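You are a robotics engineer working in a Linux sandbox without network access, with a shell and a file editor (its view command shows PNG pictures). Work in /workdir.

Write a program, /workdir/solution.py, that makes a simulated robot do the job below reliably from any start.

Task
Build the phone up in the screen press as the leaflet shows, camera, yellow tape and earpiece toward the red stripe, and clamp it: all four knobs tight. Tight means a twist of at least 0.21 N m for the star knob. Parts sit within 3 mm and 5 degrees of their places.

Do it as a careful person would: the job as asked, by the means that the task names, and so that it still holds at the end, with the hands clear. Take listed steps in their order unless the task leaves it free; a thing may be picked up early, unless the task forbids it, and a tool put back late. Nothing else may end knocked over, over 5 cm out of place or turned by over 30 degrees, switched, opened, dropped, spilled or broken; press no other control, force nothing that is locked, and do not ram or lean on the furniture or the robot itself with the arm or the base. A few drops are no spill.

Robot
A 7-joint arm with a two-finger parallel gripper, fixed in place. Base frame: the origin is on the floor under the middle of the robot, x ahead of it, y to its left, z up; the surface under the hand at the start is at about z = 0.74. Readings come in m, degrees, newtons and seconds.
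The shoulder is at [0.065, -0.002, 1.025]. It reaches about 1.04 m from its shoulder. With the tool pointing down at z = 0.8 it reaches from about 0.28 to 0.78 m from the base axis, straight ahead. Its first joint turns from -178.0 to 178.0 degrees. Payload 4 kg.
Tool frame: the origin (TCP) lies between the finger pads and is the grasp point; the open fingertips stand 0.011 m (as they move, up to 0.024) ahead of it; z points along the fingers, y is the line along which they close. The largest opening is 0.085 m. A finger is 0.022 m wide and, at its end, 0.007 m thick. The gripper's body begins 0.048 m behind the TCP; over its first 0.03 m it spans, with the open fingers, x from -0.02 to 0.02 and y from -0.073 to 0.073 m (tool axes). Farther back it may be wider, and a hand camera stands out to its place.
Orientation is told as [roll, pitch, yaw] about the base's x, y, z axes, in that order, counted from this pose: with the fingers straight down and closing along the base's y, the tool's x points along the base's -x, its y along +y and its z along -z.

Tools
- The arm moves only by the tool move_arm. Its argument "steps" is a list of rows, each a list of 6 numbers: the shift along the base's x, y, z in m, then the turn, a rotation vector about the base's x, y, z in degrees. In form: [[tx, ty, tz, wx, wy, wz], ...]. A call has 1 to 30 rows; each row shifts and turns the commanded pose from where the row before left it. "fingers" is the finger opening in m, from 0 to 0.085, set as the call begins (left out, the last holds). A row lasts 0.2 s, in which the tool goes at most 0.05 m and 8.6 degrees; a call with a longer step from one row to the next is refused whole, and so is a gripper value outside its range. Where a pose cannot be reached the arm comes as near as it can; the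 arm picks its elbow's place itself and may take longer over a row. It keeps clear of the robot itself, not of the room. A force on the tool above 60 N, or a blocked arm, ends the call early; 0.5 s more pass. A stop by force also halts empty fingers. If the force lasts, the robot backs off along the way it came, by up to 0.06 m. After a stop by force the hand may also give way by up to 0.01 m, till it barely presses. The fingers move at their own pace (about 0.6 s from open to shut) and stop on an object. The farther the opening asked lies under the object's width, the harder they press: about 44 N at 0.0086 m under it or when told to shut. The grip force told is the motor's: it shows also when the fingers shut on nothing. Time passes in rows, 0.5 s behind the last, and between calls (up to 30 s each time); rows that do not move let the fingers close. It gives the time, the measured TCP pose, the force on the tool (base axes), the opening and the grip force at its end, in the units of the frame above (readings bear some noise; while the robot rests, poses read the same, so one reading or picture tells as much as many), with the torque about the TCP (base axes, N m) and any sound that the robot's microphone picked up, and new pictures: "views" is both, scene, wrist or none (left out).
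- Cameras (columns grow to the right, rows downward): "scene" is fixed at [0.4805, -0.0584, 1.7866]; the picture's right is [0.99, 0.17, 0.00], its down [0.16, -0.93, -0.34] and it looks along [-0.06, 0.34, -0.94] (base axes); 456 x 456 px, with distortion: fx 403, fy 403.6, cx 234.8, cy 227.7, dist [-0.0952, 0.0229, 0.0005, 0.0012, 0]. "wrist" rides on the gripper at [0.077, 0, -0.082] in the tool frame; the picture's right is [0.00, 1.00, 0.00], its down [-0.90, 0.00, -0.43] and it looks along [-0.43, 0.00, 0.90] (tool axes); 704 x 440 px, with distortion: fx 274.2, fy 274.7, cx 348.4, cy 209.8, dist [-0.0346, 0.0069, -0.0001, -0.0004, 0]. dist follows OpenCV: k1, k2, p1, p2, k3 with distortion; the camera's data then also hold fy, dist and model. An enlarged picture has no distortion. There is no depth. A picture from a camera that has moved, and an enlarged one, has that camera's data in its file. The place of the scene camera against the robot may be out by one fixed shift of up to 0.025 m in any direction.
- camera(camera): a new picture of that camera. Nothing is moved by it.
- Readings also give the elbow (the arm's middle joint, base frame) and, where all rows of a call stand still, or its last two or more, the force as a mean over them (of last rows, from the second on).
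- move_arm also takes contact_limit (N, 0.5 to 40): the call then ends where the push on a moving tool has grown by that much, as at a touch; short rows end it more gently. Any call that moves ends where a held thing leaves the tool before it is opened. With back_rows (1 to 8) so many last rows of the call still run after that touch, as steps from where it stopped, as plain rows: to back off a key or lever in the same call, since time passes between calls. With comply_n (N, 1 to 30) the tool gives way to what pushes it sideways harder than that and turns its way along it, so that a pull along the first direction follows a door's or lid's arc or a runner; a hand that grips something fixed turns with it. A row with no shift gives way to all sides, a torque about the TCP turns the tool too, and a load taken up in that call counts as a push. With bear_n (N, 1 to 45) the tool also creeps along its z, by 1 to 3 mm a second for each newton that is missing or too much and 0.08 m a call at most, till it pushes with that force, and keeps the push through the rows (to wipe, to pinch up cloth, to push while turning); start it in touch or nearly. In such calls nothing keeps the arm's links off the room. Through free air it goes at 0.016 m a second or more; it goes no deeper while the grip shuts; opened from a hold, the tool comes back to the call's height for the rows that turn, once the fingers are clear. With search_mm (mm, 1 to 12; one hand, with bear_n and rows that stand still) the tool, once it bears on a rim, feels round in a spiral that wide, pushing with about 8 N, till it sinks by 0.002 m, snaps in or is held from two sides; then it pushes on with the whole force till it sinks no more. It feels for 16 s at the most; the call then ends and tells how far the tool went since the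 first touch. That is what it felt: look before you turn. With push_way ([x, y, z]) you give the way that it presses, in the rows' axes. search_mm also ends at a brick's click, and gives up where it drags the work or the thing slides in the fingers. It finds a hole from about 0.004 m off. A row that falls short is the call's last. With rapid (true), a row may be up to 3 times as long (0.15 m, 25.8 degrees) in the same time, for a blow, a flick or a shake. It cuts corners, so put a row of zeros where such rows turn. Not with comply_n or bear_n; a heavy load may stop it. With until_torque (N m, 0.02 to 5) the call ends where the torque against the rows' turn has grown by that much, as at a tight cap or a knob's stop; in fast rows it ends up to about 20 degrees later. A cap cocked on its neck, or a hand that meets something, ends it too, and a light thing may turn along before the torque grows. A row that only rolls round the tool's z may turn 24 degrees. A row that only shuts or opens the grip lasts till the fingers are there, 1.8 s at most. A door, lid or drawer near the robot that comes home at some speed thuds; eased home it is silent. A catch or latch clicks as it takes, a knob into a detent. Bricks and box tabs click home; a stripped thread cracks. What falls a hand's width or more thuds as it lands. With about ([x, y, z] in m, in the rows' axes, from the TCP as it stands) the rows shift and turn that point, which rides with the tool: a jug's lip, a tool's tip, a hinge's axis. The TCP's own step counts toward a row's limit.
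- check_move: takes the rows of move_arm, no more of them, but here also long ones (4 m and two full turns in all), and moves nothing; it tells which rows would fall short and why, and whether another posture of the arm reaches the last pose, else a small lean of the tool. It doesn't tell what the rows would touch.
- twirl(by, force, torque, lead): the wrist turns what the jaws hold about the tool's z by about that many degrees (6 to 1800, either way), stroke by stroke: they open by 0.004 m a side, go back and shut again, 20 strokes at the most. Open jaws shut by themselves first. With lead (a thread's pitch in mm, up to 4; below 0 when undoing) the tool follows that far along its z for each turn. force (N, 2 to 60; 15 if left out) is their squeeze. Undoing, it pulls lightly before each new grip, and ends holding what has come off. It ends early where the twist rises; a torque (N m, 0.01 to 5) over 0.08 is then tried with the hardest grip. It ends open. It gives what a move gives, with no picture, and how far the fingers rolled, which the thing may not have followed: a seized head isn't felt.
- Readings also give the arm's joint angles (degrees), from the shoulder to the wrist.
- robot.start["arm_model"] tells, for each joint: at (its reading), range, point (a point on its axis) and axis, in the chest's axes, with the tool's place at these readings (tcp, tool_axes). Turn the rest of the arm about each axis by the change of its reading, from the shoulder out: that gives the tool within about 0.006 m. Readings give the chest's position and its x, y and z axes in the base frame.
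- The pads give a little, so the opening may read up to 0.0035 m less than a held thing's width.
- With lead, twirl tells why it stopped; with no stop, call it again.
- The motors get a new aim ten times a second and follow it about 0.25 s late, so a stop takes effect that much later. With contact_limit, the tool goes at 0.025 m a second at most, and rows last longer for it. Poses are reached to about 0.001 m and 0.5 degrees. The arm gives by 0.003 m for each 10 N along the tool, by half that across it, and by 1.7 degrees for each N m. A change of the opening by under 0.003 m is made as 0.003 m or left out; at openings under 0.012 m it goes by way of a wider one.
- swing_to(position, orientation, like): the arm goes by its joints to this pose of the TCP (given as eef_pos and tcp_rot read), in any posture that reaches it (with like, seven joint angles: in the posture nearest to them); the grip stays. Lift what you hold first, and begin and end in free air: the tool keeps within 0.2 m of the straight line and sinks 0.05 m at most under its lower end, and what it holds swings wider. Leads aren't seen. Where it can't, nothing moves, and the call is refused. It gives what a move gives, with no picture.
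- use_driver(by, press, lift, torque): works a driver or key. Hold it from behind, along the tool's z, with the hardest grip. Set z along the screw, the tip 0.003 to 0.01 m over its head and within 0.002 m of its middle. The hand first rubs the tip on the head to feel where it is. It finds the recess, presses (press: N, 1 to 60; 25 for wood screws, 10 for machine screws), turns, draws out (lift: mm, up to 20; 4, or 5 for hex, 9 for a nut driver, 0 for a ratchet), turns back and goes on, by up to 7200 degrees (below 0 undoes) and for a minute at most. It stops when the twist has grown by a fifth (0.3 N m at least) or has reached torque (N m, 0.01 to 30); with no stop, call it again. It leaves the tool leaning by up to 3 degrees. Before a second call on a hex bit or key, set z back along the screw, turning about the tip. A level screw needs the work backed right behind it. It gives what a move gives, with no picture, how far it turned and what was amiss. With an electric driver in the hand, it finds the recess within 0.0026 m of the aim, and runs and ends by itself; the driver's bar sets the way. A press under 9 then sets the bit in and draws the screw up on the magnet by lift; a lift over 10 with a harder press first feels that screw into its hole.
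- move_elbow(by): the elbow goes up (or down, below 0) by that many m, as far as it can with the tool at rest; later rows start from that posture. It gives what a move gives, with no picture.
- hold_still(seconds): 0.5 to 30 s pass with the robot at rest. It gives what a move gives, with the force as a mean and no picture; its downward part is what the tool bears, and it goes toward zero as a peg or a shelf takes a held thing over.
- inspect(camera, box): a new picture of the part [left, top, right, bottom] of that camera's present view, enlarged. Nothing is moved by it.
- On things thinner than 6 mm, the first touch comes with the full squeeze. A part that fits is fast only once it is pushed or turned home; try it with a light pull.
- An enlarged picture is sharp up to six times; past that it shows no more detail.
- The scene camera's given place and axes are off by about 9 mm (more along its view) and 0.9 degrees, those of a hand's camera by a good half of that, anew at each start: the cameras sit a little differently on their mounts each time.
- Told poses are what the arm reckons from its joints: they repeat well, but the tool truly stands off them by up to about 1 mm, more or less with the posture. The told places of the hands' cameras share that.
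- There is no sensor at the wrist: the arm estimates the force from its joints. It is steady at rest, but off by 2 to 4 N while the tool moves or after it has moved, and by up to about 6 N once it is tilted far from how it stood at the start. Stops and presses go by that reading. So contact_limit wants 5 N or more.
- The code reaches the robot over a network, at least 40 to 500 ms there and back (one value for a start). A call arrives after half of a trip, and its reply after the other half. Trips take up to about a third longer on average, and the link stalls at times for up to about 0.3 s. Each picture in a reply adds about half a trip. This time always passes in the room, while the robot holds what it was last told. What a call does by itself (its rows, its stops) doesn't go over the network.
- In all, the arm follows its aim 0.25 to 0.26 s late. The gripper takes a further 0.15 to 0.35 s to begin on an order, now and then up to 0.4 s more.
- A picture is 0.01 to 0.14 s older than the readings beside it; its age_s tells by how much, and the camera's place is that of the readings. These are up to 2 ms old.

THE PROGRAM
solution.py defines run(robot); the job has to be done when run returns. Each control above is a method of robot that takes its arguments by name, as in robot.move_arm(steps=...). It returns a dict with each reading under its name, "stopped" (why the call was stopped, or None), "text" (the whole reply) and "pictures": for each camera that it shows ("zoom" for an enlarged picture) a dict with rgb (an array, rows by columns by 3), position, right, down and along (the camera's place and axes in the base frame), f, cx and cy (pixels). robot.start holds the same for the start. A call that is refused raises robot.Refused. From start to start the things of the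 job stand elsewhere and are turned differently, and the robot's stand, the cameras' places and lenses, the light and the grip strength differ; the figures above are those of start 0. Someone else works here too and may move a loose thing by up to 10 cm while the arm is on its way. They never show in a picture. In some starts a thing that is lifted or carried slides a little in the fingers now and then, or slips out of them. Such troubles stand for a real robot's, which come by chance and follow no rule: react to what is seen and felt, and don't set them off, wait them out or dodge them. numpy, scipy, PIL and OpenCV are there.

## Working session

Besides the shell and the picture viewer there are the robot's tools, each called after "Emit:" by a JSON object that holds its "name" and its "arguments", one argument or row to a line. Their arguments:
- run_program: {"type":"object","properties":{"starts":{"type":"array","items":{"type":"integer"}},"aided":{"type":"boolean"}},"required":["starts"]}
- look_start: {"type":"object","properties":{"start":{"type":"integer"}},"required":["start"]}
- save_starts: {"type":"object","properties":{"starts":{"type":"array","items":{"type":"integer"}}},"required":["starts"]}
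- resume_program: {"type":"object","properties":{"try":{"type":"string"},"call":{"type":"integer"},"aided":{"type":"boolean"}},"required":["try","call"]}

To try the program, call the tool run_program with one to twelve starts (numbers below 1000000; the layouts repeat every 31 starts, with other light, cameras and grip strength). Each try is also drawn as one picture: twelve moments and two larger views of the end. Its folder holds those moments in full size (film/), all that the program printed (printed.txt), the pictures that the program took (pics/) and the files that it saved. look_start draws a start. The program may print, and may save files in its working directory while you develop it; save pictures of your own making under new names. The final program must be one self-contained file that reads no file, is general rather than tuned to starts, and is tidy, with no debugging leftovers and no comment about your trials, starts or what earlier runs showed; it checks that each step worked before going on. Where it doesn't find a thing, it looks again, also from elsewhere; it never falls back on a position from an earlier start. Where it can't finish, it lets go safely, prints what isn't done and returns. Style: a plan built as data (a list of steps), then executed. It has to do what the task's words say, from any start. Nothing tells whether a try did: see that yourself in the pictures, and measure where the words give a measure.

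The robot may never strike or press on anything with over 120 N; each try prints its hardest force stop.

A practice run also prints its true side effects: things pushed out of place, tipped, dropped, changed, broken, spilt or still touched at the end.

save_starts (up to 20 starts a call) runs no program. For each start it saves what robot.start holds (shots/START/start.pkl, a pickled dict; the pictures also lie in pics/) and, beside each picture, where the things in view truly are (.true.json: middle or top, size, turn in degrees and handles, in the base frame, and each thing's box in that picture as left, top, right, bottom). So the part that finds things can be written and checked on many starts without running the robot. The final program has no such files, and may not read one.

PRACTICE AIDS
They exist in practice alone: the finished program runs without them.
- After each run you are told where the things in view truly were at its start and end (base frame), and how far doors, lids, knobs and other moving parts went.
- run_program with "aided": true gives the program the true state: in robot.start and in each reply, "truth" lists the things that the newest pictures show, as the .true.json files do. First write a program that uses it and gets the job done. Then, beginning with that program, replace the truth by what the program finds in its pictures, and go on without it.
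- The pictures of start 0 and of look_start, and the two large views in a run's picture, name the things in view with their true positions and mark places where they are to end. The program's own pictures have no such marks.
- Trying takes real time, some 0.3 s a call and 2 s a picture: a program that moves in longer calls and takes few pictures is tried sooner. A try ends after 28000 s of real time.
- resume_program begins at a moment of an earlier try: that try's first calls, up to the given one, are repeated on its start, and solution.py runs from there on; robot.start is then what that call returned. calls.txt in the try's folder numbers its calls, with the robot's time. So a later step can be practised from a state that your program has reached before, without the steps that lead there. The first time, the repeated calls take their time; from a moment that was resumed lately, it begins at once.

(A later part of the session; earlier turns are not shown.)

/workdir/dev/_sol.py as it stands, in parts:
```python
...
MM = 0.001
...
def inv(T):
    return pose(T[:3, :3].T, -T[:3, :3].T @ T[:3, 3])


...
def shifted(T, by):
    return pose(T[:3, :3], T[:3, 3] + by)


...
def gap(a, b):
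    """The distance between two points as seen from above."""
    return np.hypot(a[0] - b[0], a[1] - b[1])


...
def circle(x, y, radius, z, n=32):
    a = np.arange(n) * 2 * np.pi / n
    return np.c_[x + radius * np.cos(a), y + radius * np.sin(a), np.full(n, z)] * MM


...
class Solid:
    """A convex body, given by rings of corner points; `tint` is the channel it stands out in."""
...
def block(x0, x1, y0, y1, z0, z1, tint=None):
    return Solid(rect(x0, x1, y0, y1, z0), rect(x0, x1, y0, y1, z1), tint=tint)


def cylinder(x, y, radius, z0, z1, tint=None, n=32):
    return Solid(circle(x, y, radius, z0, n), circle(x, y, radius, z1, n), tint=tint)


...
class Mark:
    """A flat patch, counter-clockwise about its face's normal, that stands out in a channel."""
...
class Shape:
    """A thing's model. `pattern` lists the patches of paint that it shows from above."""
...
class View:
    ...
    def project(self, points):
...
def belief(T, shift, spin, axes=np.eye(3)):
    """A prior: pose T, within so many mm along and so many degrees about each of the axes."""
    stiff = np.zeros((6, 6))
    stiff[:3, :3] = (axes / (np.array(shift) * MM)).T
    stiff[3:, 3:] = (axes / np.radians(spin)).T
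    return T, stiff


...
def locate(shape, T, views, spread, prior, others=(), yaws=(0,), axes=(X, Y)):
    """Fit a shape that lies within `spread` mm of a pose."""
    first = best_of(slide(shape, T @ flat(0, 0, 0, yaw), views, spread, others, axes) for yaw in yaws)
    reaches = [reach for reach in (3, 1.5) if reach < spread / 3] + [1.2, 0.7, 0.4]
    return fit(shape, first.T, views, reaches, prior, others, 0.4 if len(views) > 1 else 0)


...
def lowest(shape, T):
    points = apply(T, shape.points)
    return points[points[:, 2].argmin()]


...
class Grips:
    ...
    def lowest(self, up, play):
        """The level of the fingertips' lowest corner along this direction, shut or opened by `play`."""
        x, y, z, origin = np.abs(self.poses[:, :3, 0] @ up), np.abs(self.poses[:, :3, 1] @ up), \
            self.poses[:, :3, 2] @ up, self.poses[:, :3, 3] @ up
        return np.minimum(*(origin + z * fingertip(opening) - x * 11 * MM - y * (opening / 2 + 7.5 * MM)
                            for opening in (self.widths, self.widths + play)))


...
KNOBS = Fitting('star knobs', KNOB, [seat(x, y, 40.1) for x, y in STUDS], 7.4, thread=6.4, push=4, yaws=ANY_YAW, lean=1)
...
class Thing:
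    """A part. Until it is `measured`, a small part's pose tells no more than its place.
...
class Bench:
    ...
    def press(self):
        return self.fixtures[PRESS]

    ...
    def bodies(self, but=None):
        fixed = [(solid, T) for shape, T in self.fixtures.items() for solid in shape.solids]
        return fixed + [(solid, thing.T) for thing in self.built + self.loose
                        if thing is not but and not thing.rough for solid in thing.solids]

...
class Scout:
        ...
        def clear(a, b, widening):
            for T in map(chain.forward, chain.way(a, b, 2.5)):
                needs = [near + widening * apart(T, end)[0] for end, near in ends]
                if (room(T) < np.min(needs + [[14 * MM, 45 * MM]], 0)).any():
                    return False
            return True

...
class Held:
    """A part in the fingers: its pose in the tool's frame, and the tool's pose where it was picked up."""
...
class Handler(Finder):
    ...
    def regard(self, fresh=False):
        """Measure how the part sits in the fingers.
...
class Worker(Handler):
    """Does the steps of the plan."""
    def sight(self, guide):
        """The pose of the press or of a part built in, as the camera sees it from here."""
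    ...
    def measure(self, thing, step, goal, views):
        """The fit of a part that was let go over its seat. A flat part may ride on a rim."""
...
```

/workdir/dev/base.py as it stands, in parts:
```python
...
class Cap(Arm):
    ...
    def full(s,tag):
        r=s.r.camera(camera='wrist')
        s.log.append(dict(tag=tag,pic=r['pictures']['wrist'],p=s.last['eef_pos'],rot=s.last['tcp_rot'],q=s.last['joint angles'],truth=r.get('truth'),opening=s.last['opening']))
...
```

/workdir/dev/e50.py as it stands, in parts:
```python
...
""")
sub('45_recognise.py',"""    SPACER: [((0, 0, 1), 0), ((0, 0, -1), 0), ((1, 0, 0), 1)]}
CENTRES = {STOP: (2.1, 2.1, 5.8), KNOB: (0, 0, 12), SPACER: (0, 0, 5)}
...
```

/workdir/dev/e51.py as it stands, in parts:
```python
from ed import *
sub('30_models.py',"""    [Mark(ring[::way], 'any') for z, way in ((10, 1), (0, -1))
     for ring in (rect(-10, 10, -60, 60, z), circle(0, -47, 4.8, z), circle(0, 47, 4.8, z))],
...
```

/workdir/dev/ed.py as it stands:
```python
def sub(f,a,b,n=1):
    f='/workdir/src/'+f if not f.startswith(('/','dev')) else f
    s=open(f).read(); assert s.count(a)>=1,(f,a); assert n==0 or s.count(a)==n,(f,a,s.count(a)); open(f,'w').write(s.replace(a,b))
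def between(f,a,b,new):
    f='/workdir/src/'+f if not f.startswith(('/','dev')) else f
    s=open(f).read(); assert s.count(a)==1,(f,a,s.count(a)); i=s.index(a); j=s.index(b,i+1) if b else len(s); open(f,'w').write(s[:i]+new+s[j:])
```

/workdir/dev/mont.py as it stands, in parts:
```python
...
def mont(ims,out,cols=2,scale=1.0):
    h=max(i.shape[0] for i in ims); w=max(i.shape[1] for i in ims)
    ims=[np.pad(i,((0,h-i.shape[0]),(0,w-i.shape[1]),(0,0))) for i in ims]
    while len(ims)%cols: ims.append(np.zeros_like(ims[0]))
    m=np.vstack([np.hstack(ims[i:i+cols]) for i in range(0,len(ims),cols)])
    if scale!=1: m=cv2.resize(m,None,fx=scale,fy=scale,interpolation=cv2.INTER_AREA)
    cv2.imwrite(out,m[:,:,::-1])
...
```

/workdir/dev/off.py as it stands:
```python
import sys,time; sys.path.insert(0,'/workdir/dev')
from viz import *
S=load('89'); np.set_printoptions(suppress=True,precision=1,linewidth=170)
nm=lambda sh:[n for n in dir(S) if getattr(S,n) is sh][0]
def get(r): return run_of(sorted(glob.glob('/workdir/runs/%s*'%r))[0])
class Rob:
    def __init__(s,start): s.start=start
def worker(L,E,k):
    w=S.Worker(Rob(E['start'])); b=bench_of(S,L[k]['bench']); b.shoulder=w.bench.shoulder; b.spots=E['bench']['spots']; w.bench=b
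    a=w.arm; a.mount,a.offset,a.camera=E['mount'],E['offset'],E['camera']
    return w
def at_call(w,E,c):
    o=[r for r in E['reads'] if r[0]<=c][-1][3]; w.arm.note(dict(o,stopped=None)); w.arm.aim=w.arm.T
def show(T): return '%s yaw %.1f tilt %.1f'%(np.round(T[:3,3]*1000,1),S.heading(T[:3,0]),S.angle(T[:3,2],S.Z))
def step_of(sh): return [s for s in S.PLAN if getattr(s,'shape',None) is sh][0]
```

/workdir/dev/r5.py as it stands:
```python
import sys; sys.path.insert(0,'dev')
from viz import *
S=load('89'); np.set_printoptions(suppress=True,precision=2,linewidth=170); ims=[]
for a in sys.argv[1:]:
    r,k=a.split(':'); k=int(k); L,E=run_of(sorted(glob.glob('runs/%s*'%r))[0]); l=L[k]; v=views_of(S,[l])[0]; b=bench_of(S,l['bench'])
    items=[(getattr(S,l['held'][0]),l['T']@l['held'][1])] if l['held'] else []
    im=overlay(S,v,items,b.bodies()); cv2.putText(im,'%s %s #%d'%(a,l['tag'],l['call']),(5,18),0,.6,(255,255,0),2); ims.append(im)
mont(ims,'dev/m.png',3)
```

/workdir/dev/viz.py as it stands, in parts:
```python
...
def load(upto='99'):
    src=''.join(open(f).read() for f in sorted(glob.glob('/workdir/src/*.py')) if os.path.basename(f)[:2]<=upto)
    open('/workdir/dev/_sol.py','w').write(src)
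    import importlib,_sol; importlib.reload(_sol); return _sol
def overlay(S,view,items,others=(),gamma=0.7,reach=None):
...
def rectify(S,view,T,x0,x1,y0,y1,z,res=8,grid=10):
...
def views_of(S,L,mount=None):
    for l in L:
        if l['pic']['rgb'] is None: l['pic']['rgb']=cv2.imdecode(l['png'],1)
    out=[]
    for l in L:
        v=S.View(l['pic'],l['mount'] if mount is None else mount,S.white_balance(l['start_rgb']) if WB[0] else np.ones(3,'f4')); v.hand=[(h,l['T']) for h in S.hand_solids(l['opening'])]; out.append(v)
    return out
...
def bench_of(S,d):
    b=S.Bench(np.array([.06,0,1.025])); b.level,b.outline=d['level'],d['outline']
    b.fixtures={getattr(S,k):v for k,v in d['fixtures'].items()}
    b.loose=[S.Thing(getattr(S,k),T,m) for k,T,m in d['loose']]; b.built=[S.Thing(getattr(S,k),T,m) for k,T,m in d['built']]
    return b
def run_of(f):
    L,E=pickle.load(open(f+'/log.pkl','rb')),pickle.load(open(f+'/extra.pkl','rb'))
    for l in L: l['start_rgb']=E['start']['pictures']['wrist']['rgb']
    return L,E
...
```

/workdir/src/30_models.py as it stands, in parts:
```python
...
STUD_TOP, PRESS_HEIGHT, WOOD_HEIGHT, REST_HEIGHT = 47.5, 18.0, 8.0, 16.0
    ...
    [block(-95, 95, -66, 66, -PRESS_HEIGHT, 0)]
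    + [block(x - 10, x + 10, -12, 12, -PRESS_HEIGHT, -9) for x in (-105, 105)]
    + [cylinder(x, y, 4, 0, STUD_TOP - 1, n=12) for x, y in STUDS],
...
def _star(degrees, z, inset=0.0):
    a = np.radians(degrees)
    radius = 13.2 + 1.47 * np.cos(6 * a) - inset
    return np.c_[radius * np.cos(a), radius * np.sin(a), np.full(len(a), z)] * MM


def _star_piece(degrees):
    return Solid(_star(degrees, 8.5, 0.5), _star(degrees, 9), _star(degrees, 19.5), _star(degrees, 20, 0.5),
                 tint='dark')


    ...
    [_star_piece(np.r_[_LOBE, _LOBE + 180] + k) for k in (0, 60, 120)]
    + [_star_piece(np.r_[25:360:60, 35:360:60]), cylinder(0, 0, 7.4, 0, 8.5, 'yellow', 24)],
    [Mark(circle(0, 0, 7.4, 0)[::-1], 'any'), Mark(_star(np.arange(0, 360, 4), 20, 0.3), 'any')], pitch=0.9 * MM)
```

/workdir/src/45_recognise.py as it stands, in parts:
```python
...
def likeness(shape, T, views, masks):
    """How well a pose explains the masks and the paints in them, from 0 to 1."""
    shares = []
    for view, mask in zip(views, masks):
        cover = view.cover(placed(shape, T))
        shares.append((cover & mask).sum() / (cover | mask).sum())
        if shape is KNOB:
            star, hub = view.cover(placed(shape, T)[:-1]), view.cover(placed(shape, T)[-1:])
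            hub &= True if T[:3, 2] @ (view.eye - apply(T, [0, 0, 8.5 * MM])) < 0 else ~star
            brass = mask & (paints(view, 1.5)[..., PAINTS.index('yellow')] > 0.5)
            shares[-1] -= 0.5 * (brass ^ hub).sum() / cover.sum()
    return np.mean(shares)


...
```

```bash
cd /workdir && grep -v '^$' runs/060_start17/printed.txt | grep -vE '^ (sight|settle|lower|measure|look_after|let_go)' | cut -c1-200 | tail -n +121; cat dev/rd.py; python3 dev/rd.py 060 577 592 | cut -c1-260
```

```text
   EST False [430.   113.99 761.61] TRUE [(array([410., 296., 757.]), 117.0), (array([354., 338., 783.]), -45.0)]
 examine_flat #1149 p174 BAR False [432.  118.  756.6] yaw 45.0 tilt 0.0 0.46
   EST False [432.   117.99 761.61] TRUE [(array([410., 296., 757.]), 117.0), (array([354., 338., 783.]), -45.0)]
 examine_flat #1196 p191 BAR False [698.  120.  756.6] yaw 5.5 tilt 0.0 0.12
   EST False [698.   119.99 761.61] TRUE [(array([410., 296., 757.]), 117.0), (array([354., 338., 783.]), -45.0)]
CRASH (PLAN[7])); print('DONE')
    ~~~~^^^^^^^^^^^^^^^^^^
  File "solution.py", line 2428, in do
    {Surveying: self.take_stock, Fitting: self.fit_parts, Clamping: self.clamp}[type(step)](step)
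    ~~~~~~~~~~~~~~~~~~~~~~~~~~~~~~~~~~~~~~~~~~~~~~~~~~~~~~~~~~~~~~~~~~~~~~~~~~~~~~~~~~~~~~~^^^^^^
  File "solution.py", line 2380, in fit_parts
    self.advance(step)
    ~~~~~~~~~~~~^^^^^^
  File "solution.py", line 2356, in advance
    thing = self.find(step.shape)
  File "solution.py", line 1778, in find
    raise Hopeless('the part is nowhere in sight')
<run_path>.Hopeless: the part is nowhere in sight
t 2650.7 real 1246.0372450351715
import pickle,sys,glob,numpy as np
np.set_printoptions(suppress=True,precision=1,linewidth=200)
E=pickle.load(open(sorted(glob.glob('/workdir/runs/%s*'%sys.argv[1]))[0]+'/extra.pkl','rb'))
for c,n,k,o in E['reads']:
    if int(sys.argv[2])<=c<=int(sys.argv[3]) and n not in('camera','inspect'):
        st=np.array(k.get('steps',[[0]*6])).sum(0)*[1e3,1e3,1e3,1,1,1]
        print(c,n[:8],st if n=='move_arm' else k.get('position',''),{a:b for a,b in k.items() if a in('fingers','contact_limit','bear_n')} or '',np.array(o['eef_pos'])*1e3,o['tcp_rot'],'F',o['wrist_force'],'op %.1f'%(o['opening']*1e3),np.array(o['joint angles']).round().astype(int),(o.get('stopped') or '')[:50])
577 move_arm [0. 0. 0. 0. 0. 0.] {'fingers': 0.022} [394.1 308.6 853.5] [0.2, 0.0, -97.2] F [0.0, -2.7, -0.2] op 22.0 [ 41  33  -2 101   2  46  38] 
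578 move_arm [0. 0. 0. 0. 0. 0.]  [394.1 308.6 853.5] [0.2, 0.0, -97.2] F [-0.1, -2.8, -0.1] op 22.0 [ 41  33  -2 101   2  46  38] 
579 swing_to [0.4041545010049926, 0.30989840184214695, 0.8223827252579626]  [404.3 310.  821.7] [11.9, -6.1, -136.4] F [0.1, -0.4, -1.1] op 22.0 [ 50  41   0  94  14  53 -14] 
580 hold_sti   [404.3 309.9 821.9] [11.9, -6.1, -136.4] F [0.2, -0.7, -1.0] op 22.0 [ 50  41   0  94  14  53 -14] 
582 move_arm [  1.7  -5.6 -24.3   0.   -0.   -0. ] {'contact_limit': 10} [406.4 304.4 798.4] [11.9, -6.1, -136.4] F [-0.6, -1.3, 1.6] op 22.0 [ 49  43   1  96  14  50 -14] 
583 move_arm [ 0.7 -2.2 -9.7 -0.  -0.  -0. ] {'contact_limit': 8} [406.  301.3 788.1] [11.9, -6.1, -136.4] F [1.2, 0.9, 1.4] op 22.0 [ 49  44   1  96  14  48 -14] 
584 move_arm [0. 0. 0. 0. 0. 0.] {'fingers': 0.0009999999999999992} [407.  302.3 790.4] [11.9, -6.0, -136.4] F [-0.4, 1.2, 3.5] op 0.0 [ 49  43   1  96  14  48 -14] 
585 move_arm [0. 0. 0. 0. 0. 0.]  [407.  302.3 790.4] [11.9, -6.0, -136.4] F [-0.4, 1.2, 3.5] op 0.0 [ 49  43   1  96  14  48 -14] 
586 move_arm [0. 0. 0. 0. 0. 0.] {'fingers': 0.016} [406.3 302.  788.7] [11.9, -6.0, -136.4] F [-1.5, -0.3, -0.2] op 15.9 [ 49  44   1  96  14  48 -14] 
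587 move_arm [0. 0. 0. 0. 0. 0.]  [406.4 302.1 788.8] [11.9, -6.0, -136.4] F [-1.5, -0.4, -0.3] op 15.9 [ 49  44   1  96  14  48 -14] 
588 move_arm [ 0.  0. 50.  0.  0.  0.]  [406.6 301.9 838.5] [11.9, -6.0, -136.4] F [0.1, -0.4, -1.7] op 15.9 [ 49  39   0  94  14  55 -13] 
589 swing_to [0.42381299871086286, 0.3017081428681223, 0.8715148927558586]  [424.  301.2 871.5] [-0.2, -0.1, -139.9] F [-0.2, -0.8, 0.0] op 15.9 [39 33 -1 96  0 51  1] 
590 move_arm [0. 0. 0. 0. 0. 0.] {'fingers': 0.085} [423.8 301.4 871.6] [-0.2, -0.1, -139.9] F [-0.1, -1.1, -0.1] op 85.3 [39 33 -1 96  0 51  0] 
591 move_arm [0. 0. 0. 0. 0. 0.]  [423.8 301.4 871.6] [-0.2, -0.1, -139.9] F [0.0, -1.0, -0.1] op 85.3 [39 33 -1 96  0 51  0] 
592 hold_sti   [423.8 301.4 871.5] [-0.2, -0.1, -139.9] F [0.1, -0.8, -0.1] op 85.3 [39 33 -1 96  0 51  0] 
```

```bash
cd /workdir && python3 dev/r5.py 060:6 060:7 060:8 060:12 060:14 060:15 060:16 060:17 060:18 2>&1 | tail -3
```

```text
(no output)
```

View /workdir/dev/m.png

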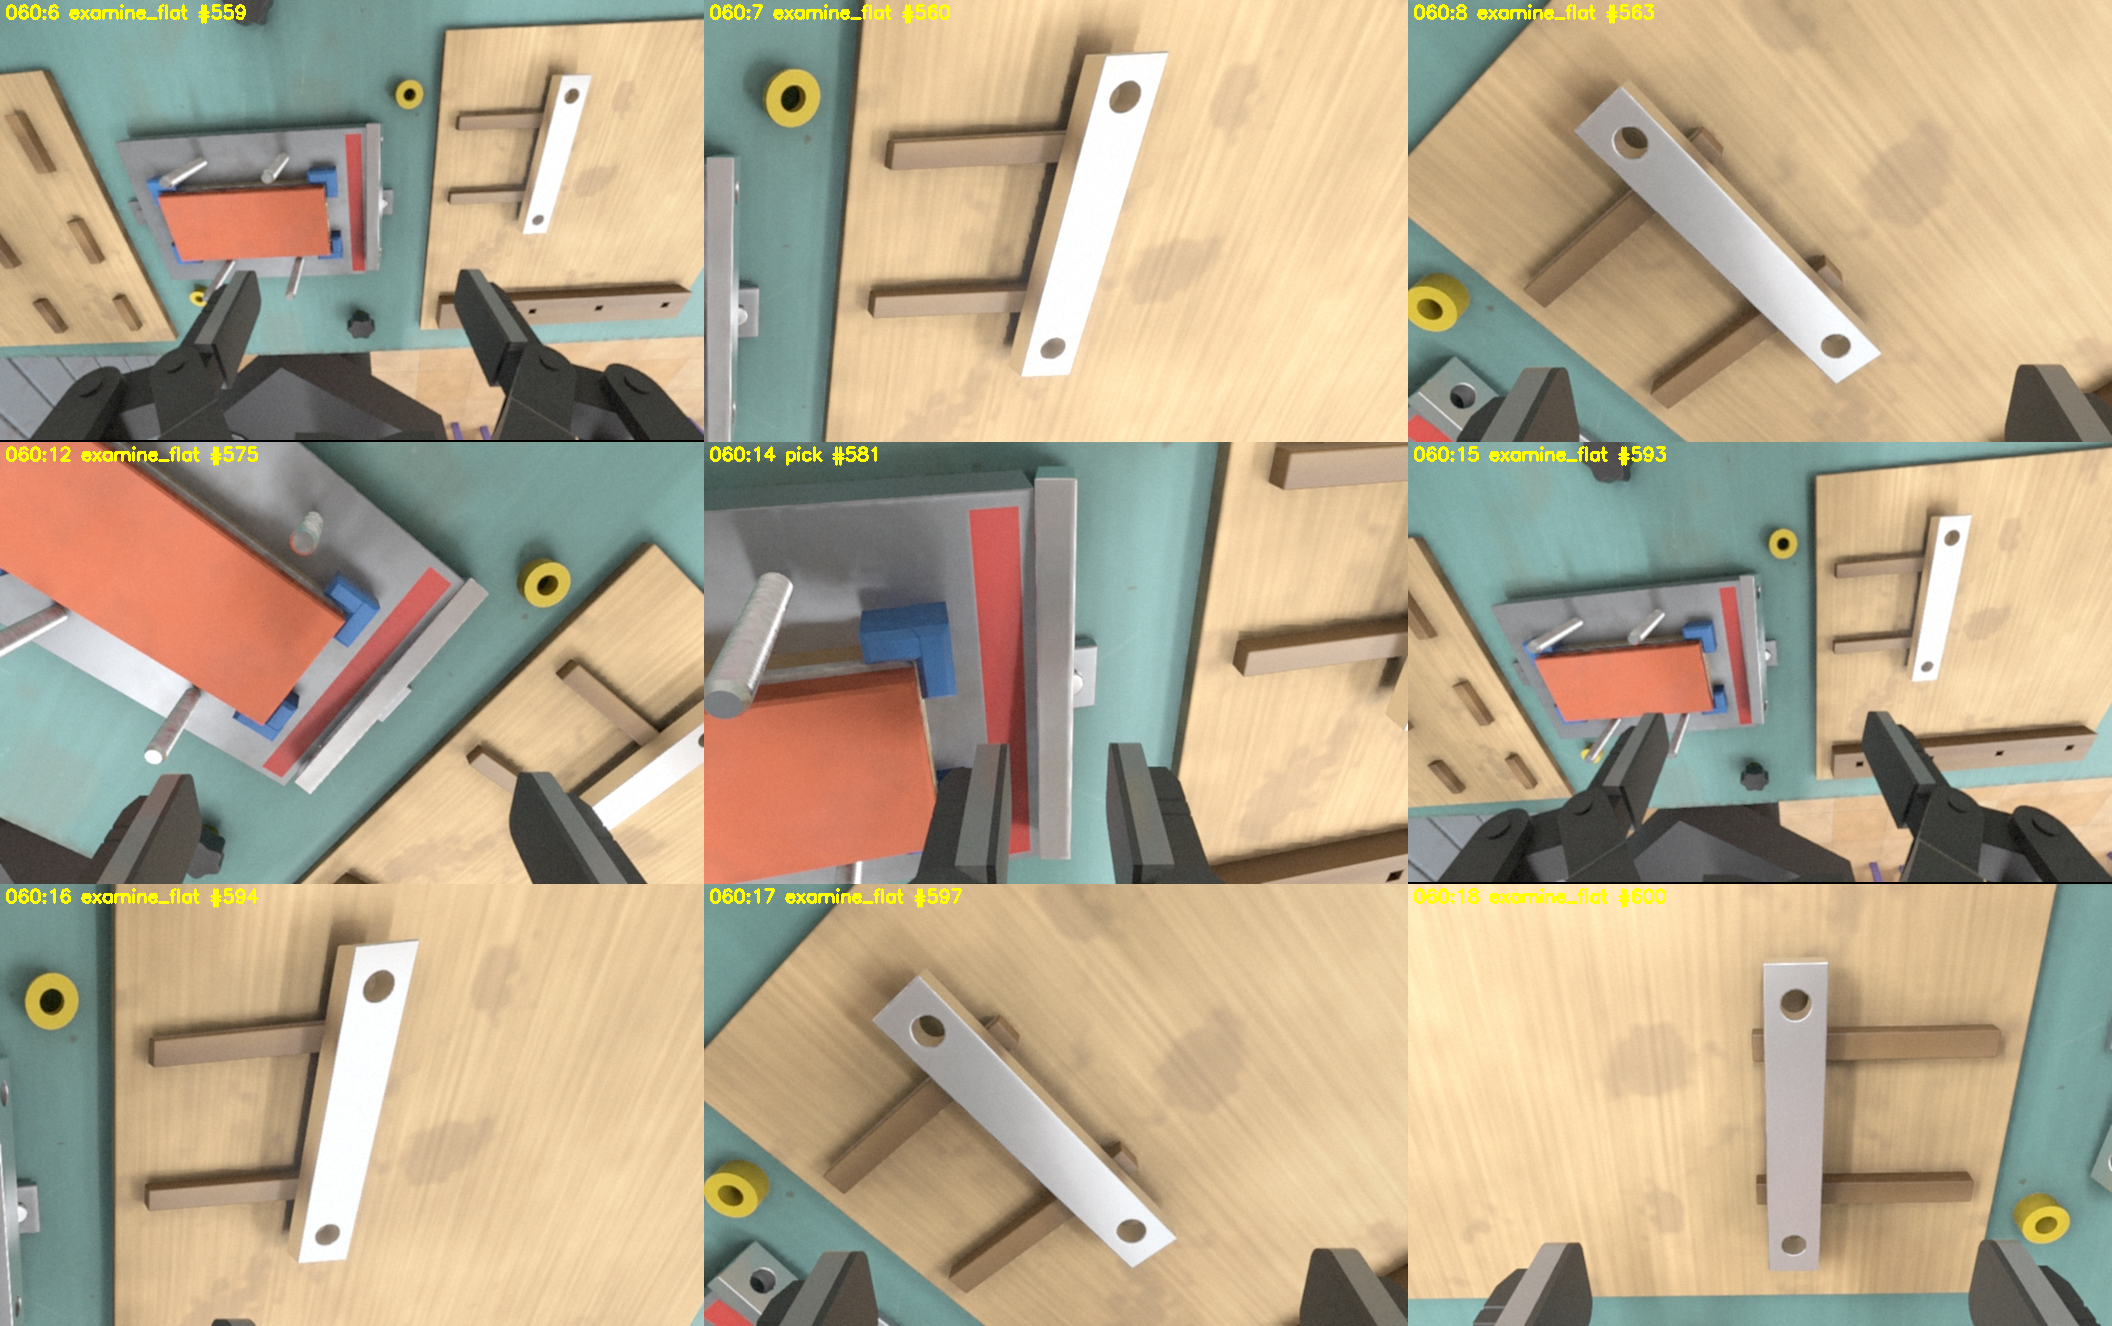

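```bash
cd /workdir && cat > dev/o21.py <<'EOF'
import sys; sys.path.insert(0,'dev')
from off import *
L,E=get('059_start17'); b=bench_of(S,L[168]['bench']); ims=[]
for z in (-9,-4):
  for k in (168,169,171):
    v=views_of(S,[L[k]])[0]; ims.append(rectify(S,v,b.press,85,125,-20,20,z,res=12,grid=5))
mont(ims,'dev/m.png',3)
EOF
python3 dev/o21.py; grep -v '^$' runs/059_start1040/printed.txt | grep -B3 -A1 "not where" | cut -c1-200
```

```text
 inspect #1016 p288 True
 examine_small #1023 p291 KNOB True [718.1  66.  760.4] yaw -134.3 tilt 180.0
 choose #1023 p291 w28+12 40>35 down [582.2 110.7 766.1] yaw 37.5 tilt 104.5
star knobs: the part is not where it was; trying again
 examine_small #1044 p296 KNOB True [718.3  66.  760.4] yaw -134.5 tilt 180.0
 choose #1044 p296 w28+12 40>35 down [582.2 110.7 766.1] yaw 37.5 tilt 104.5
star knobs: the part is not where it was; trying again
 examine_small #1062 p300 KNOB True [718.3  66.  760.4] yaw -134.5 tilt 180.0
 choose #1062 p300 w28+12 40>34 down [582.2 110.7 767.2] yaw -165.3 tilt 106.2
star knobs: the part is not where it was; trying again
 examine_small #1080 p304 KNOB True [718.2  66.  760.4] yaw -134.7 tilt 180.0
 choose #1080 p304 w28+12 40>34 down [582.2 110.7 767.2] yaw -165.3 tilt 106.2
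star knobs: the part is not where it was; trying again
 examine_small #1098 p308 KNOB True [718.8  66.1 760.4] yaw -134.6 tilt 180.0
```

View /workdir/dev/m.png

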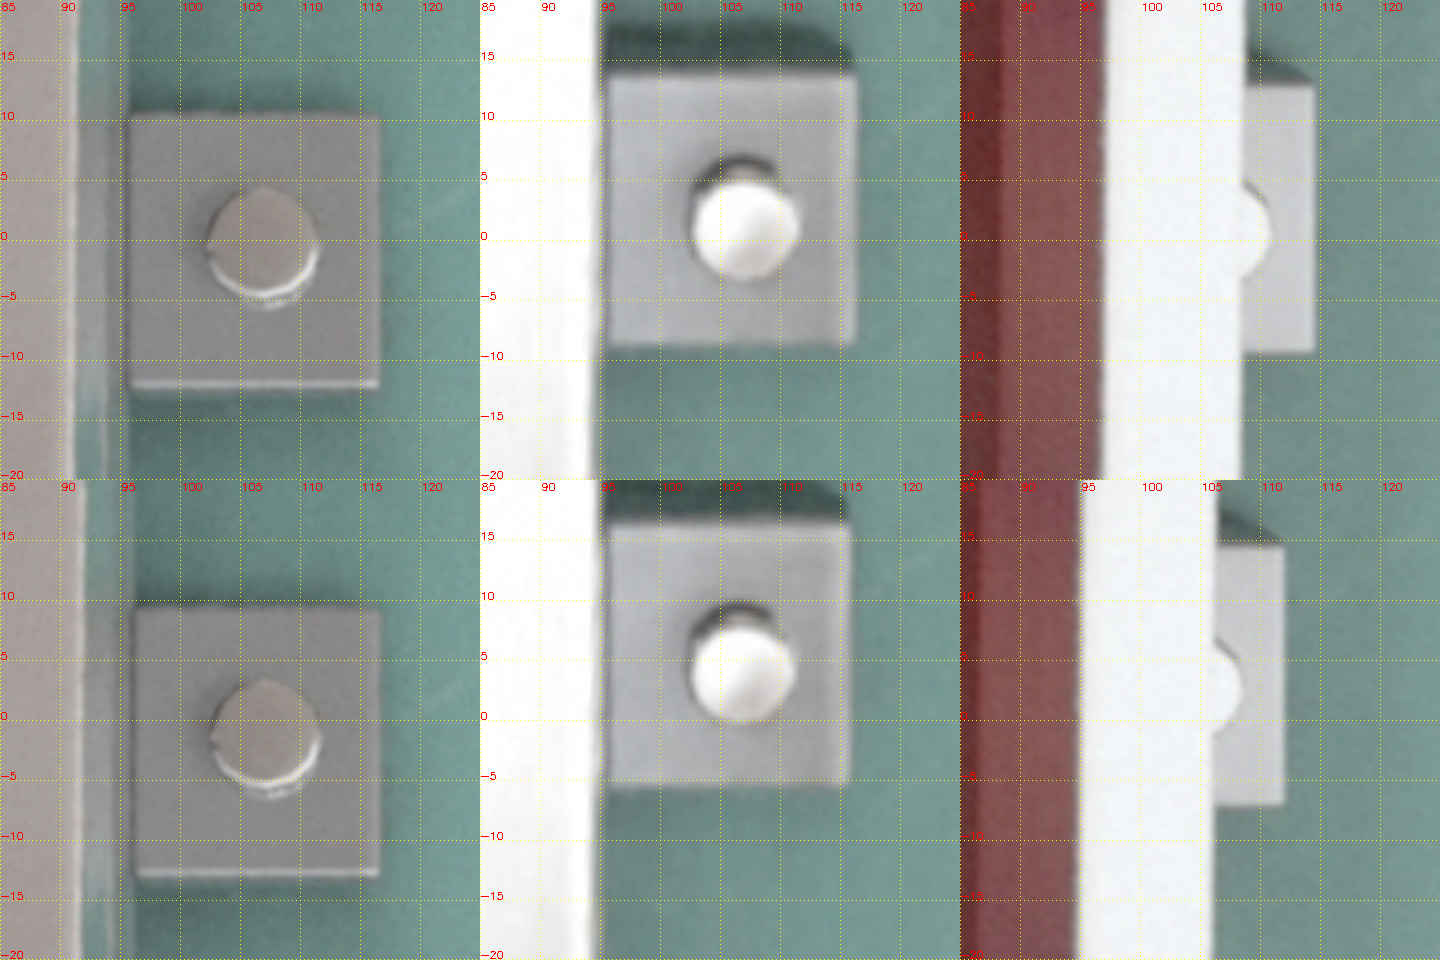

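```bash
cd /workdir && cat > dev/o22.py <<'EOF'
import sys; sys.path.insert(0,'dev')
from off import *
ims=[]
for r,ks in (('059_start1040',None),('054_start1007',None),('052_start5',None),('053_start1007',None),('051_start5',None),('053_start5',None)):
    if not glob.glob('runs/%s*'%r): continue
    t=open(sorted(glob.glob('runs/%s*'%r))[0]+'/printed.txt').read()
    import re
    ps=[int(m.group(1))+1 for m in re.finditer(r' choose #\d+ p(\d+) .*\n.*not where it was',t)]
    if not ps: continue
    L,E=get(r)
    for k in ps:
        l=L[k]; b=bench_of(S,l['bench']); v=views_of(S,[l])[0]
        th=min(b.loose,key=lambda t:np.linalg.norm(v.project(t.middle)-v.size/2)); sh=th.shape
        prior=S.belief(th.T,(2,2,.03),(.03,.03,2)); res=S.locate(sh,th.T,[v],4,prior,b.bodies(th))
        print(r,k,nm(sh),'%.2f'%res.score,(res.T-th.T)[:3,3]*1e3)
        ims.append(overlay(S,v,[(sh,th.T)],b.bodies(th),reach=2))
mont(ims,'dev/m.png',3)
EOF
python3 dev/o22.py; grep -l "not where it was" runs/05*/printed.txt runs/04*/printed.txt | xargs grep -c "not where it was"
```

```text
059_start1040 292 KNOB 0.34 [0.3 1.1 0. ]
059_start1040 297 KNOB 0.38 [0.2 0.1 0. ]
059_start1040 301 KNOB 0.37 [-0.  -0.4  0. ]
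059_start1040 305 KNOB 0.33 [ 1.1 -1.1  0. ]
054_start1007 369 KNOB 0.38 [0.4 1.3 0. ]
054_start1007 388 KNOB 0.36 [-1.5 -0.7 -0. ]
052_start5 49 STOP 0.46 [ 0.8  4.1 -0. ]
052_start5 53 STOP 0.34 [-0.1 -0.1 -0. ]
runs/051_start131/printed.txt:1
runs/052_start155/printed.txt:1
runs/052_start223/printed.txt:1
runs/052_start5/printed.txt:2
runs/053_start1001/printed.txt:1
runs/054_start1005/printed.txt:1
runs/054_start1007/printed.txt:2
runs/059_start1009/printed.txt:1
runs/059_start1040/printed.txt:4
runs/040_start12/printed.txt:2
runs/041_start15/printed.txt:1
runs/042_start37/printed.txt:1
runs/046_start43/printed.txt:1
runs/046_start99/printed.txt:1
```

View /workdir/dev/m.png

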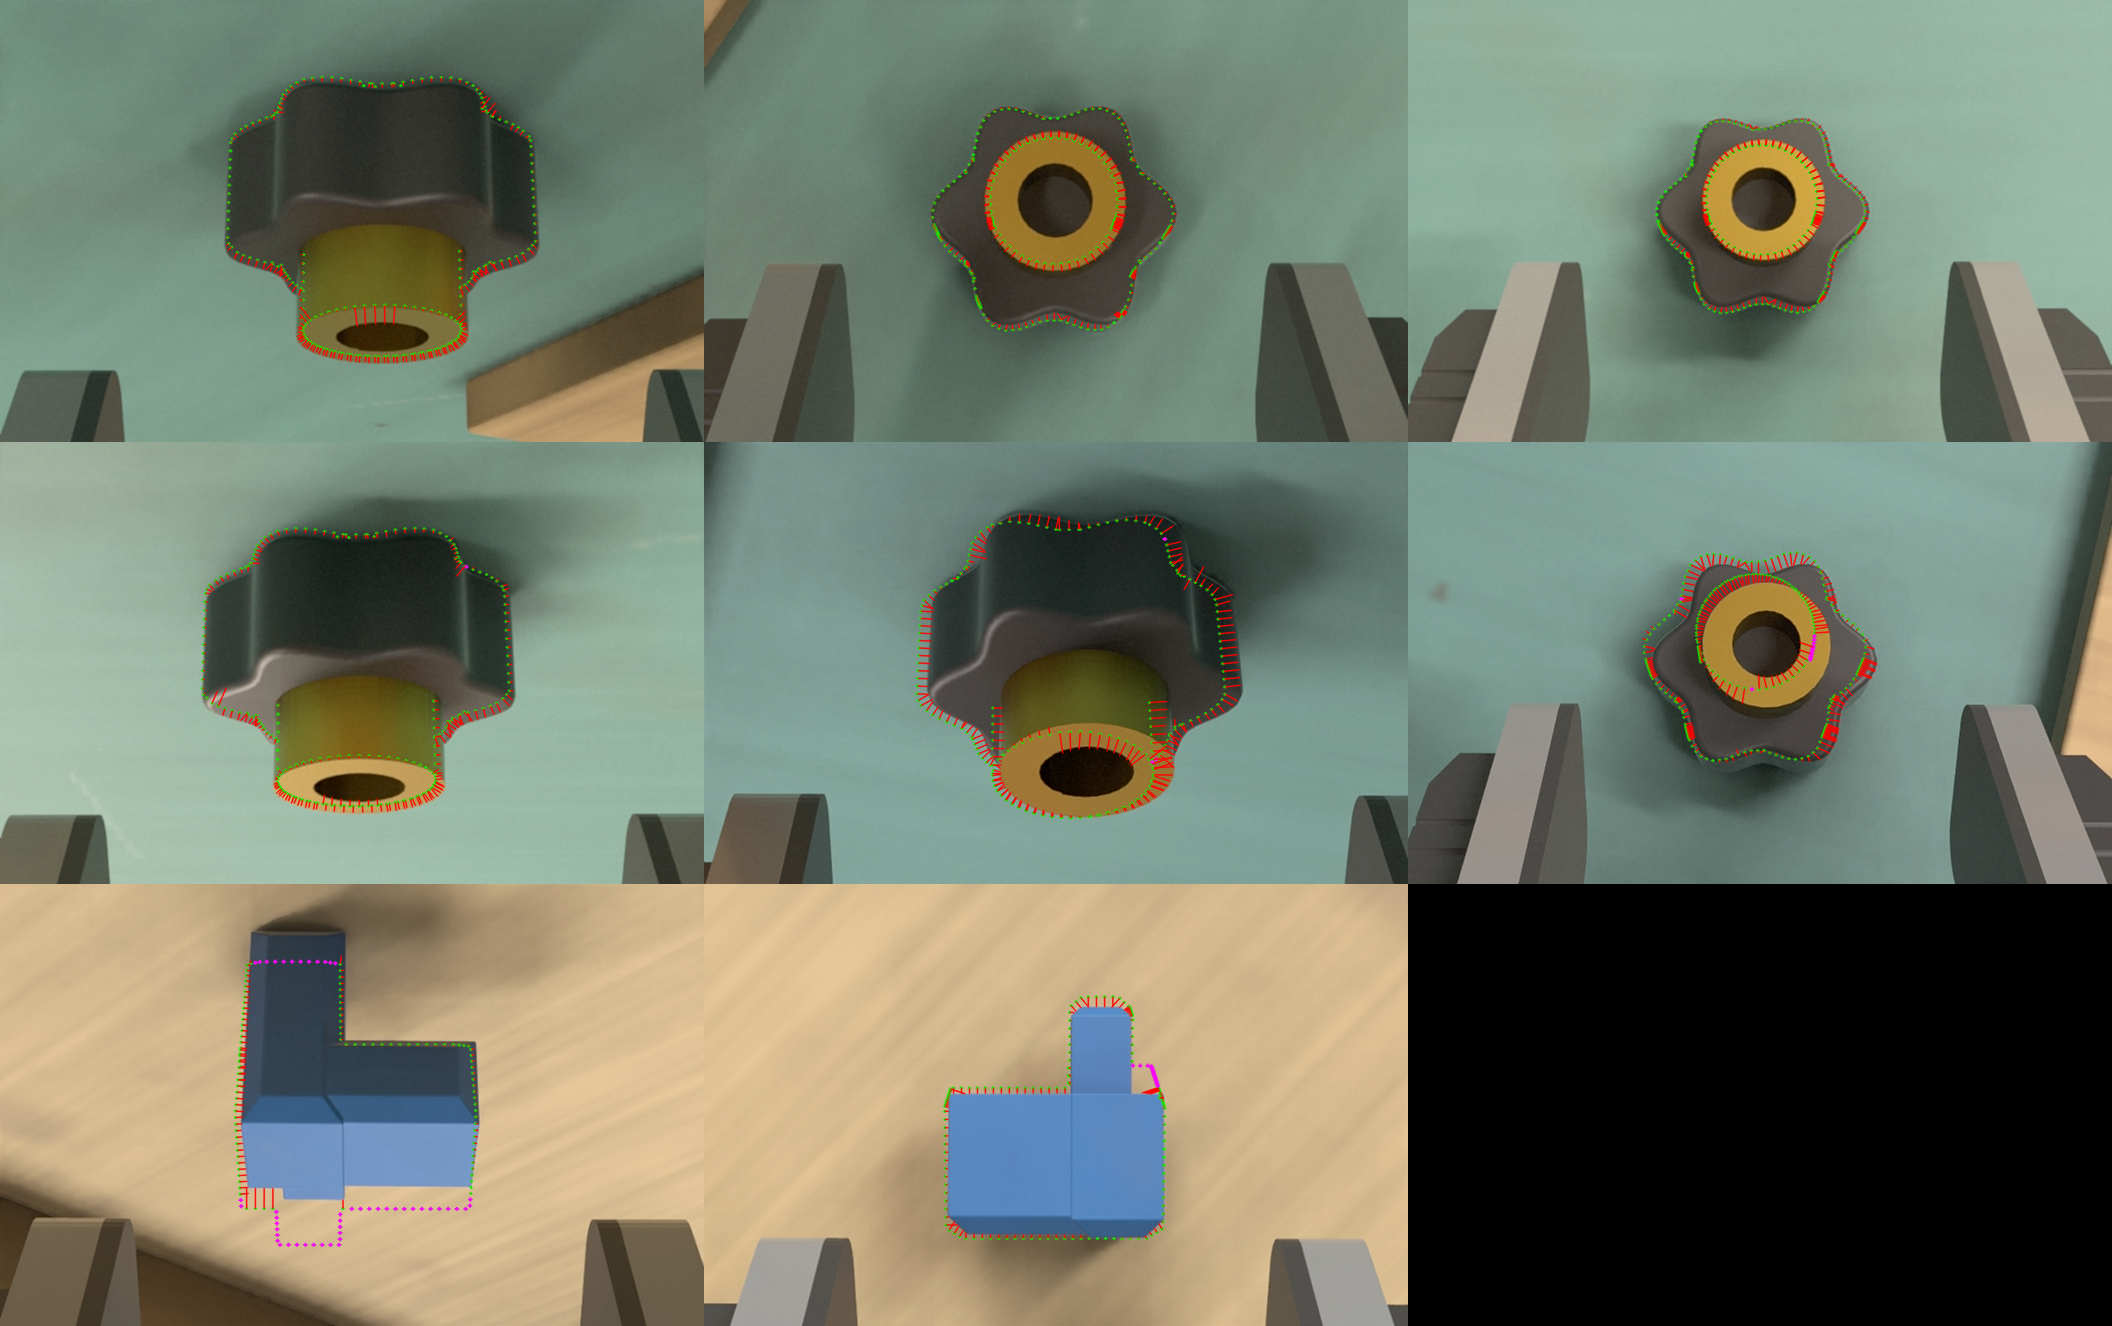

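```bash
cd /workdir && cat > dev/o23.py <<'EOF'
import sys; sys.path.insert(0,'dev')
from off import *
import pickle
C=[]
for d in sorted(glob.glob('runs/05[2349]*')):
    try: L,E=run_of(d)
    except Exception: continue
    for k,l in enumerate(L):
        if l['tag']=='pick' and not l['held'] and any(n=='KNOB' and m for n,T,m in l['bench']['loose']) and sum(n=='SPACER' for n,T,m in l['bench']['built'])==4:
            b=bench_of(S,l['bench']); v=views_of(S,[l])[0]
            th=min(b.loose,key=lambda t:np.linalg.norm(v.project(t.middle)-v.size/2))
            if th.shape is S.KNOB: C.append(dict(l,pic=dict(l['pic'],rgb=None),K=th.T,name=d[5:]+':%d'%k,start_rgb=l['start_rgb'][::2,::2].copy()))
pickle.dump(C,open('dev/knobs.pkl','wb')); print(len(C),np.histogram([c['K'][2,2] for c in C],[-1.1,-.9,-.3,.3,.9,1.1])[0])
EOF
python3 dev/o23.py; cat > dev/o24.py <<'EOF'
import sys; sys.path.insert(0,'dev')
from off import *
import pickle
from scipy.optimize import least_squares
C=pickle.load(open('dev/knobs.pkl','rb'))[::2]; MM=1e-3
def knob(r=7.4,z0=0,R=13.2,A=1.47,lo=8.5,hi=20,ch=0.5):
    def star(d,z,i=0):
        a=np.radians(d); q=R+A*np.cos(6*a)-i; return np.c_[q*np.cos(a),q*np.sin(a),np.full(len(a),z)]*MM
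    piece=lambda d:S.Solid(star(d,lo,ch),star(d,lo+ch),star(d,hi-ch),star(d,hi,ch),tint='dark')
    return S.Shape([piece(np.r_[S._LOBE,S._LOBE+180]+k) for k in (0,60,120)]+[piece(np.r_[25:360:60,35:360:60]),S.cylinder(0,0,r,z0,lo,'yellow',24)],
      [S.Mark(S.circle(0,0,r,z0)[::-1],'any'),S.Mark(star(np.arange(0,360,4),hi,.3),'any')],pitch=.9*MM)
V=views_of(S,C); up=np.array([c['K'][2,2] for c in C]); G=[up<-.9,abs(up)<.9,up>.9]
def ev(**k):
    sh=knob(**k); s=[]
    for c,v in zip(C,V):
        T=c['K']; T=S.shifted(T,S.Z*(S.lowest(S.KNOB,T)[2]-S.lowest(sh,T)[2]))
        s.append(S.locate(sh,T,[v],4,S.belief(T,(2,2,.03),(.03,.03,2))).score); v._cache.clear()
    s=np.array(s); print(k,' '.join('%.2f/%.2f'%(s[g].mean(),s[g].min()) for g in G),flush=True)
for a in sys.argv[1:]: ev(**eval('dict(%s)'%a))
EOF
time python3 dev/o24.py r=7.4 r=7.6 r=7.8 r=8 r=7.7,z0=-.5 r=7.7,z0=-1 r=7.7,lo=8 r=7.7,R=13.0 r=7.7,R=13.4 r=7.7,A=1.7 r=7.7,ch=1
```

```text
128 [ 10   0  11   1 106]
{'r': 7.4} 0.37/0.33 0.60/0.46 0.59/0.49
{'r': 7.6} 0.50/0.40 0.62/0.46 0.59/0.49
{'r': 7.8} 0.61/0.50 0.65/0.51 0.59/0.49
{'r': 8} 0.71/0.58 0.66/0.48 0.60/0.48
{'r': 7.7, 'z0': -0.5} 0.53/0.47 0.63/0.48 0.64/0.51
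{'r': 7.7, 'z0': -1} 0.47/0.36 0.59/0.47 0.71/0.48
{'r': 7.7, 'lo': 8} 0.59/0.48 0.70/0.52 0.66/0.48
{'r': 7.7, 'R': 13.0} 0.48/0.44 0.49/0.34 0.49/0.33
{'r': 7.7, 'R': 13.4} 0.59/0.45 0.78/0.50 0.80/0.62
{'r': 7.7, 'A': 1.7} 0.58/0.51 0.68/0.44 0.63/0.48
{'r': 7.7, 'ch': 1} 0.49/0.41 0.47/0.38 0.50/0.37
real	0m50.868s
user	0m40.043s
sys	0m8.403s
```

```bash
cd /workdir && time python3 dev/o24.py r=8,lo=8,R=13.4 r=8,lo=8,R=13.5,A=1.5 r=8,lo=8,R=13.3,A=1.6 r=8,lo=8,R=13.3,A=1.5 r=8,lo=8,R=13.4,A=1.6 r=8,lo=8,R=13.4,ch=.25 r=8,lo=8,R=13.4,ch=.8 r=8,lo=8,R=13.5,A=1.5,ch=.8 r=7.9,lo=8,R=13.4 r=8.1,lo=8,R=13.4 r=8,lo=7.6,R=13.4 r=8,lo=8.3,R=13.4 r=8,lo=8,R=13.4,z0=-.3 r=8,lo=8,R=13.4,z0=.3  r=8,lo=8,R=13.4,hi=20.3 r=8,lo=8,R=13.4,hi=19.7
```

```text
{'r': 8, 'lo': 8, 'R': 13.4} 0.76/0.60 0.70/0.50 0.77/0.62
{'r': 8, 'lo': 8, 'R': 13.5, 'A': 1.5} 0.69/0.48 0.62/0.48 0.72/0.56
{'r': 8, 'lo': 8, 'R': 13.3, 'A': 1.6} 0.81/0.66 0.71/0.56 0.77/0.59
{'r': 8, 'lo': 8, 'R': 13.3, 'A': 1.5} 0.79/0.61 0.73/0.51 0.76/0.61
{'r': 8, 'lo': 8, 'R': 13.4, 'A': 1.6} 0.75/0.57 0.65/0.52 0.76/0.61
{'r': 8, 'lo': 8, 'R': 13.4, 'ch': 0.25} 0.67/0.55 0.63/0.51 0.71/0.58
{'r': 8, 'lo': 8, 'R': 13.4, 'ch': 0.8} 0.77/0.64 0.74/0.48 0.77/0.62
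{'r': 8, 'lo': 8, 'R': 13.5, 'A': 1.5, 'ch': 0.8} 0.76/0.53 0.64/0.45 0.77/0.61
{'r': 7.9, 'lo': 8, 'R': 13.4} 0.71/0.47 0.72/0.51 0.77/0.62
{'r': 8.1, 'lo': 8, 'R': 13.4} 0.77/0.63 0.70/0.51 0.77/0.62
{'r': 8, 'lo': 7.6, 'R': 13.4} 0.62/0.52 0.68/0.54 0.71/0.53
{'r': 8, 'lo': 8.3, 'R': 13.4} 0.76/0.63 0.75/0.49 0.80/0.62
{'r': 8, 'lo': 8, 'R': 13.4, 'z0': -0.3} 0.75/0.62 0.68/0.50 0.74/0.60
{'r': 8, 'lo': 8, 'R': 13.4, 'z0': 0.3} 0.61/0.53 0.69/0.50 0.78/0.62
{'r': 8, 'lo': 8, 'R': 13.4, 'hi': 20.3} 0.76/0.59 0.63/0.51 0.70/0.52
{'r': 8, 'lo': 8, 'R': 13.4, 'hi': 19.7} 0.64/0.57 0.75/0.53 0.79/0.62
real	1m12.055s
user	0m56.392s
sys	0m10.151s
```

```bash
cd /workdir/dev && cat > e52.py <<'EOF'
from ed import *
sub('30_models.py',"radius = 13.2 + 1.47 * np.cos(6 * a) - inset","radius = 13.3 + 1.55 * np.cos(6 * a) - inset")
sub('30_models.py',"""    return Solid(_star(degrees, 8.5, 0.5), _star(degrees, 9), _star(degrees, 19.5), _star(degrees, 20, 0.5),
                 tint='dark')""","""    return Solid(_star(degrees, 8.2, 0.6), _star(degrees, 8.8), _star(degrees, 19.4), _star(degrees, 20, 0.6),
                 tint='dark')""")
sub('30_models.py',"cylinder(0, 0, 7.4, 0, 8.5, 'yellow', 24)","cylinder(0, 0, 8, 0, 8.2, 'yellow', 24)")
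sub('30_models.py',"Mark(circle(0, 0, 7.4, 0)[::-1], 'any'), Mark(_star(np.arange(0, 360, 4), 20, 0.3), 'any')","Mark(circle(0, 0, 8, 0)[::-1], 'any'), Mark(_star(np.arange(0, 360, 4), 20, 0.4), 'any')")
sub('45_recognise.py',"[0, 0, 8.5 * MM]","[0, 0, 8.2 * MM]")
sub('30_models.py',"[block(x - 10, x + 10, -12, 12, -PRESS_HEIGHT, -9) for x in (-105, 105)]","[block(x - 11, x + 11, -12, 12, -PRESS_HEIGHT, -9) for x in (-106, 106)]")
EOF
python3 e52.py; cd ..; cat > dev/o25.py <<'EOF'
# knob measurements, old model against new
import sys; sys.path.insert(0,'dev')
from off import *
import importlib.util
src=''.join(open(f).read() for f in sorted(glob.glob('old/src_059/*.py'))); open('dev/_old.py','w').write(src); import _old as O
res={'regard':[],'measure':[]}
for d in sys.argv[1:]:
    L,E=get(d)
    for k,l in enumerate(L):
        row=[]
        for M in (O,S):
            if not l['bench'] or 'PRESS' not in l['bench']['fixtures']: continue
            w=M.Worker(Rob(E['start'])); w.bench=b=bench_of(M,l['bench'])
            if l['tag']=='regard' and l['held'][0]=='KNOB' and k%2:
                v=views_of(M,[l])[0]; w.arm.T=l['T']; w.arm.opening=l['opening']; w.arm.reading=dict(gripper_force=30); w.arm.still=True; w.arm.zoom=lambda *a:v
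                H=l['held'][1]; w.held=M.Held(M.Thing(M.KNOB,l['T']@H,True),H,0.0285,l['T']); r=w.regard(); row.append(np.r_[r.score,(w.held.T-H)[:3,3]*1e3]); key='regard'
            elif l['tag']=='inspect' and L[k-2]['tag']=='inspect' and L[k-4]['tag']!='inspect' and b.built[-1].shape is M.KNOB:
                V=[]
                for j in (k-2,k):
                    vs=views_of(M,[L[j-1],L[j]]); w.arm.zoom=lambda *a:vs[0]; P=w.sight(M.Thing(M.PRESS,b.press)); vs[1].T=b.press@M.inv(P)@vs[1].T; V.append(vs[1])
                th=min((t for t in b.built if t.shape is M.KNOB),key=lambda t:np.linalg.norm(V[1].project(t.middle)-V[1].size/2))
                goal=min((b.press@T for T in M.KNOBS.seats),key=lambda T:M.gap(T[:3,3],th.middle))
                r=w.measure(th,M.KNOBS,goal,V); row.append(np.r_[r.trust,(M.inv(goal)@r.T)[:3,3]*1e3]); key='measure'
        if len(row)==2: res[key].append(row)
np.set_printoptions(precision=2)
for key,R in res.items():
    R=np.array(R); print(key,len(R),'old',R[:,0].mean(0),R[:,0,0].min(),'new',R[:,1].mean(0),R[:,1,0].min(),'diff mean',(R[:,1]-R[:,0]).mean(0),'sd',(R[:,1]-R[:,0]).std(0))
print(np.array(res['measure'])[:,:,3].T)
EOF
time python3 dev/o25.py 059_start1009 059_start4 059_start1035 059_start1040
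```

```text
regard 34 old [ 0.71  0.03  0.08 -0.15] 0.6 new [0.77 0.04 0.12 0.  ] 0.642023346303502 diff mean [0.07 0.01 0.04 0.15] sd [0.09 0.16 0.08 0.26]
measure 16 old [0.74 0.11 0.08 3.41] 0.6885245901639344 new [0.82 0.09 0.02 3.24] 0.7935871743486974 diff mean [ 0.08 -0.02 -0.06 -0.17] sd [0.04 0.15 0.2  0.08]
[[3.44 3.41 3.36 3.62 3.53 3.41 3.57 3.31 3.07 3.35 3.1  3.32 3.36 3.62 3.37 3.69]
 [3.33 3.25 3.23 3.4  3.44 3.27 3.39 3.21 3.02 3.13 3.   3.18 3.18 3.3  3.18 3.36]]
real	1m17.172s
user	1m15.694s
sys	0m1.434s
```

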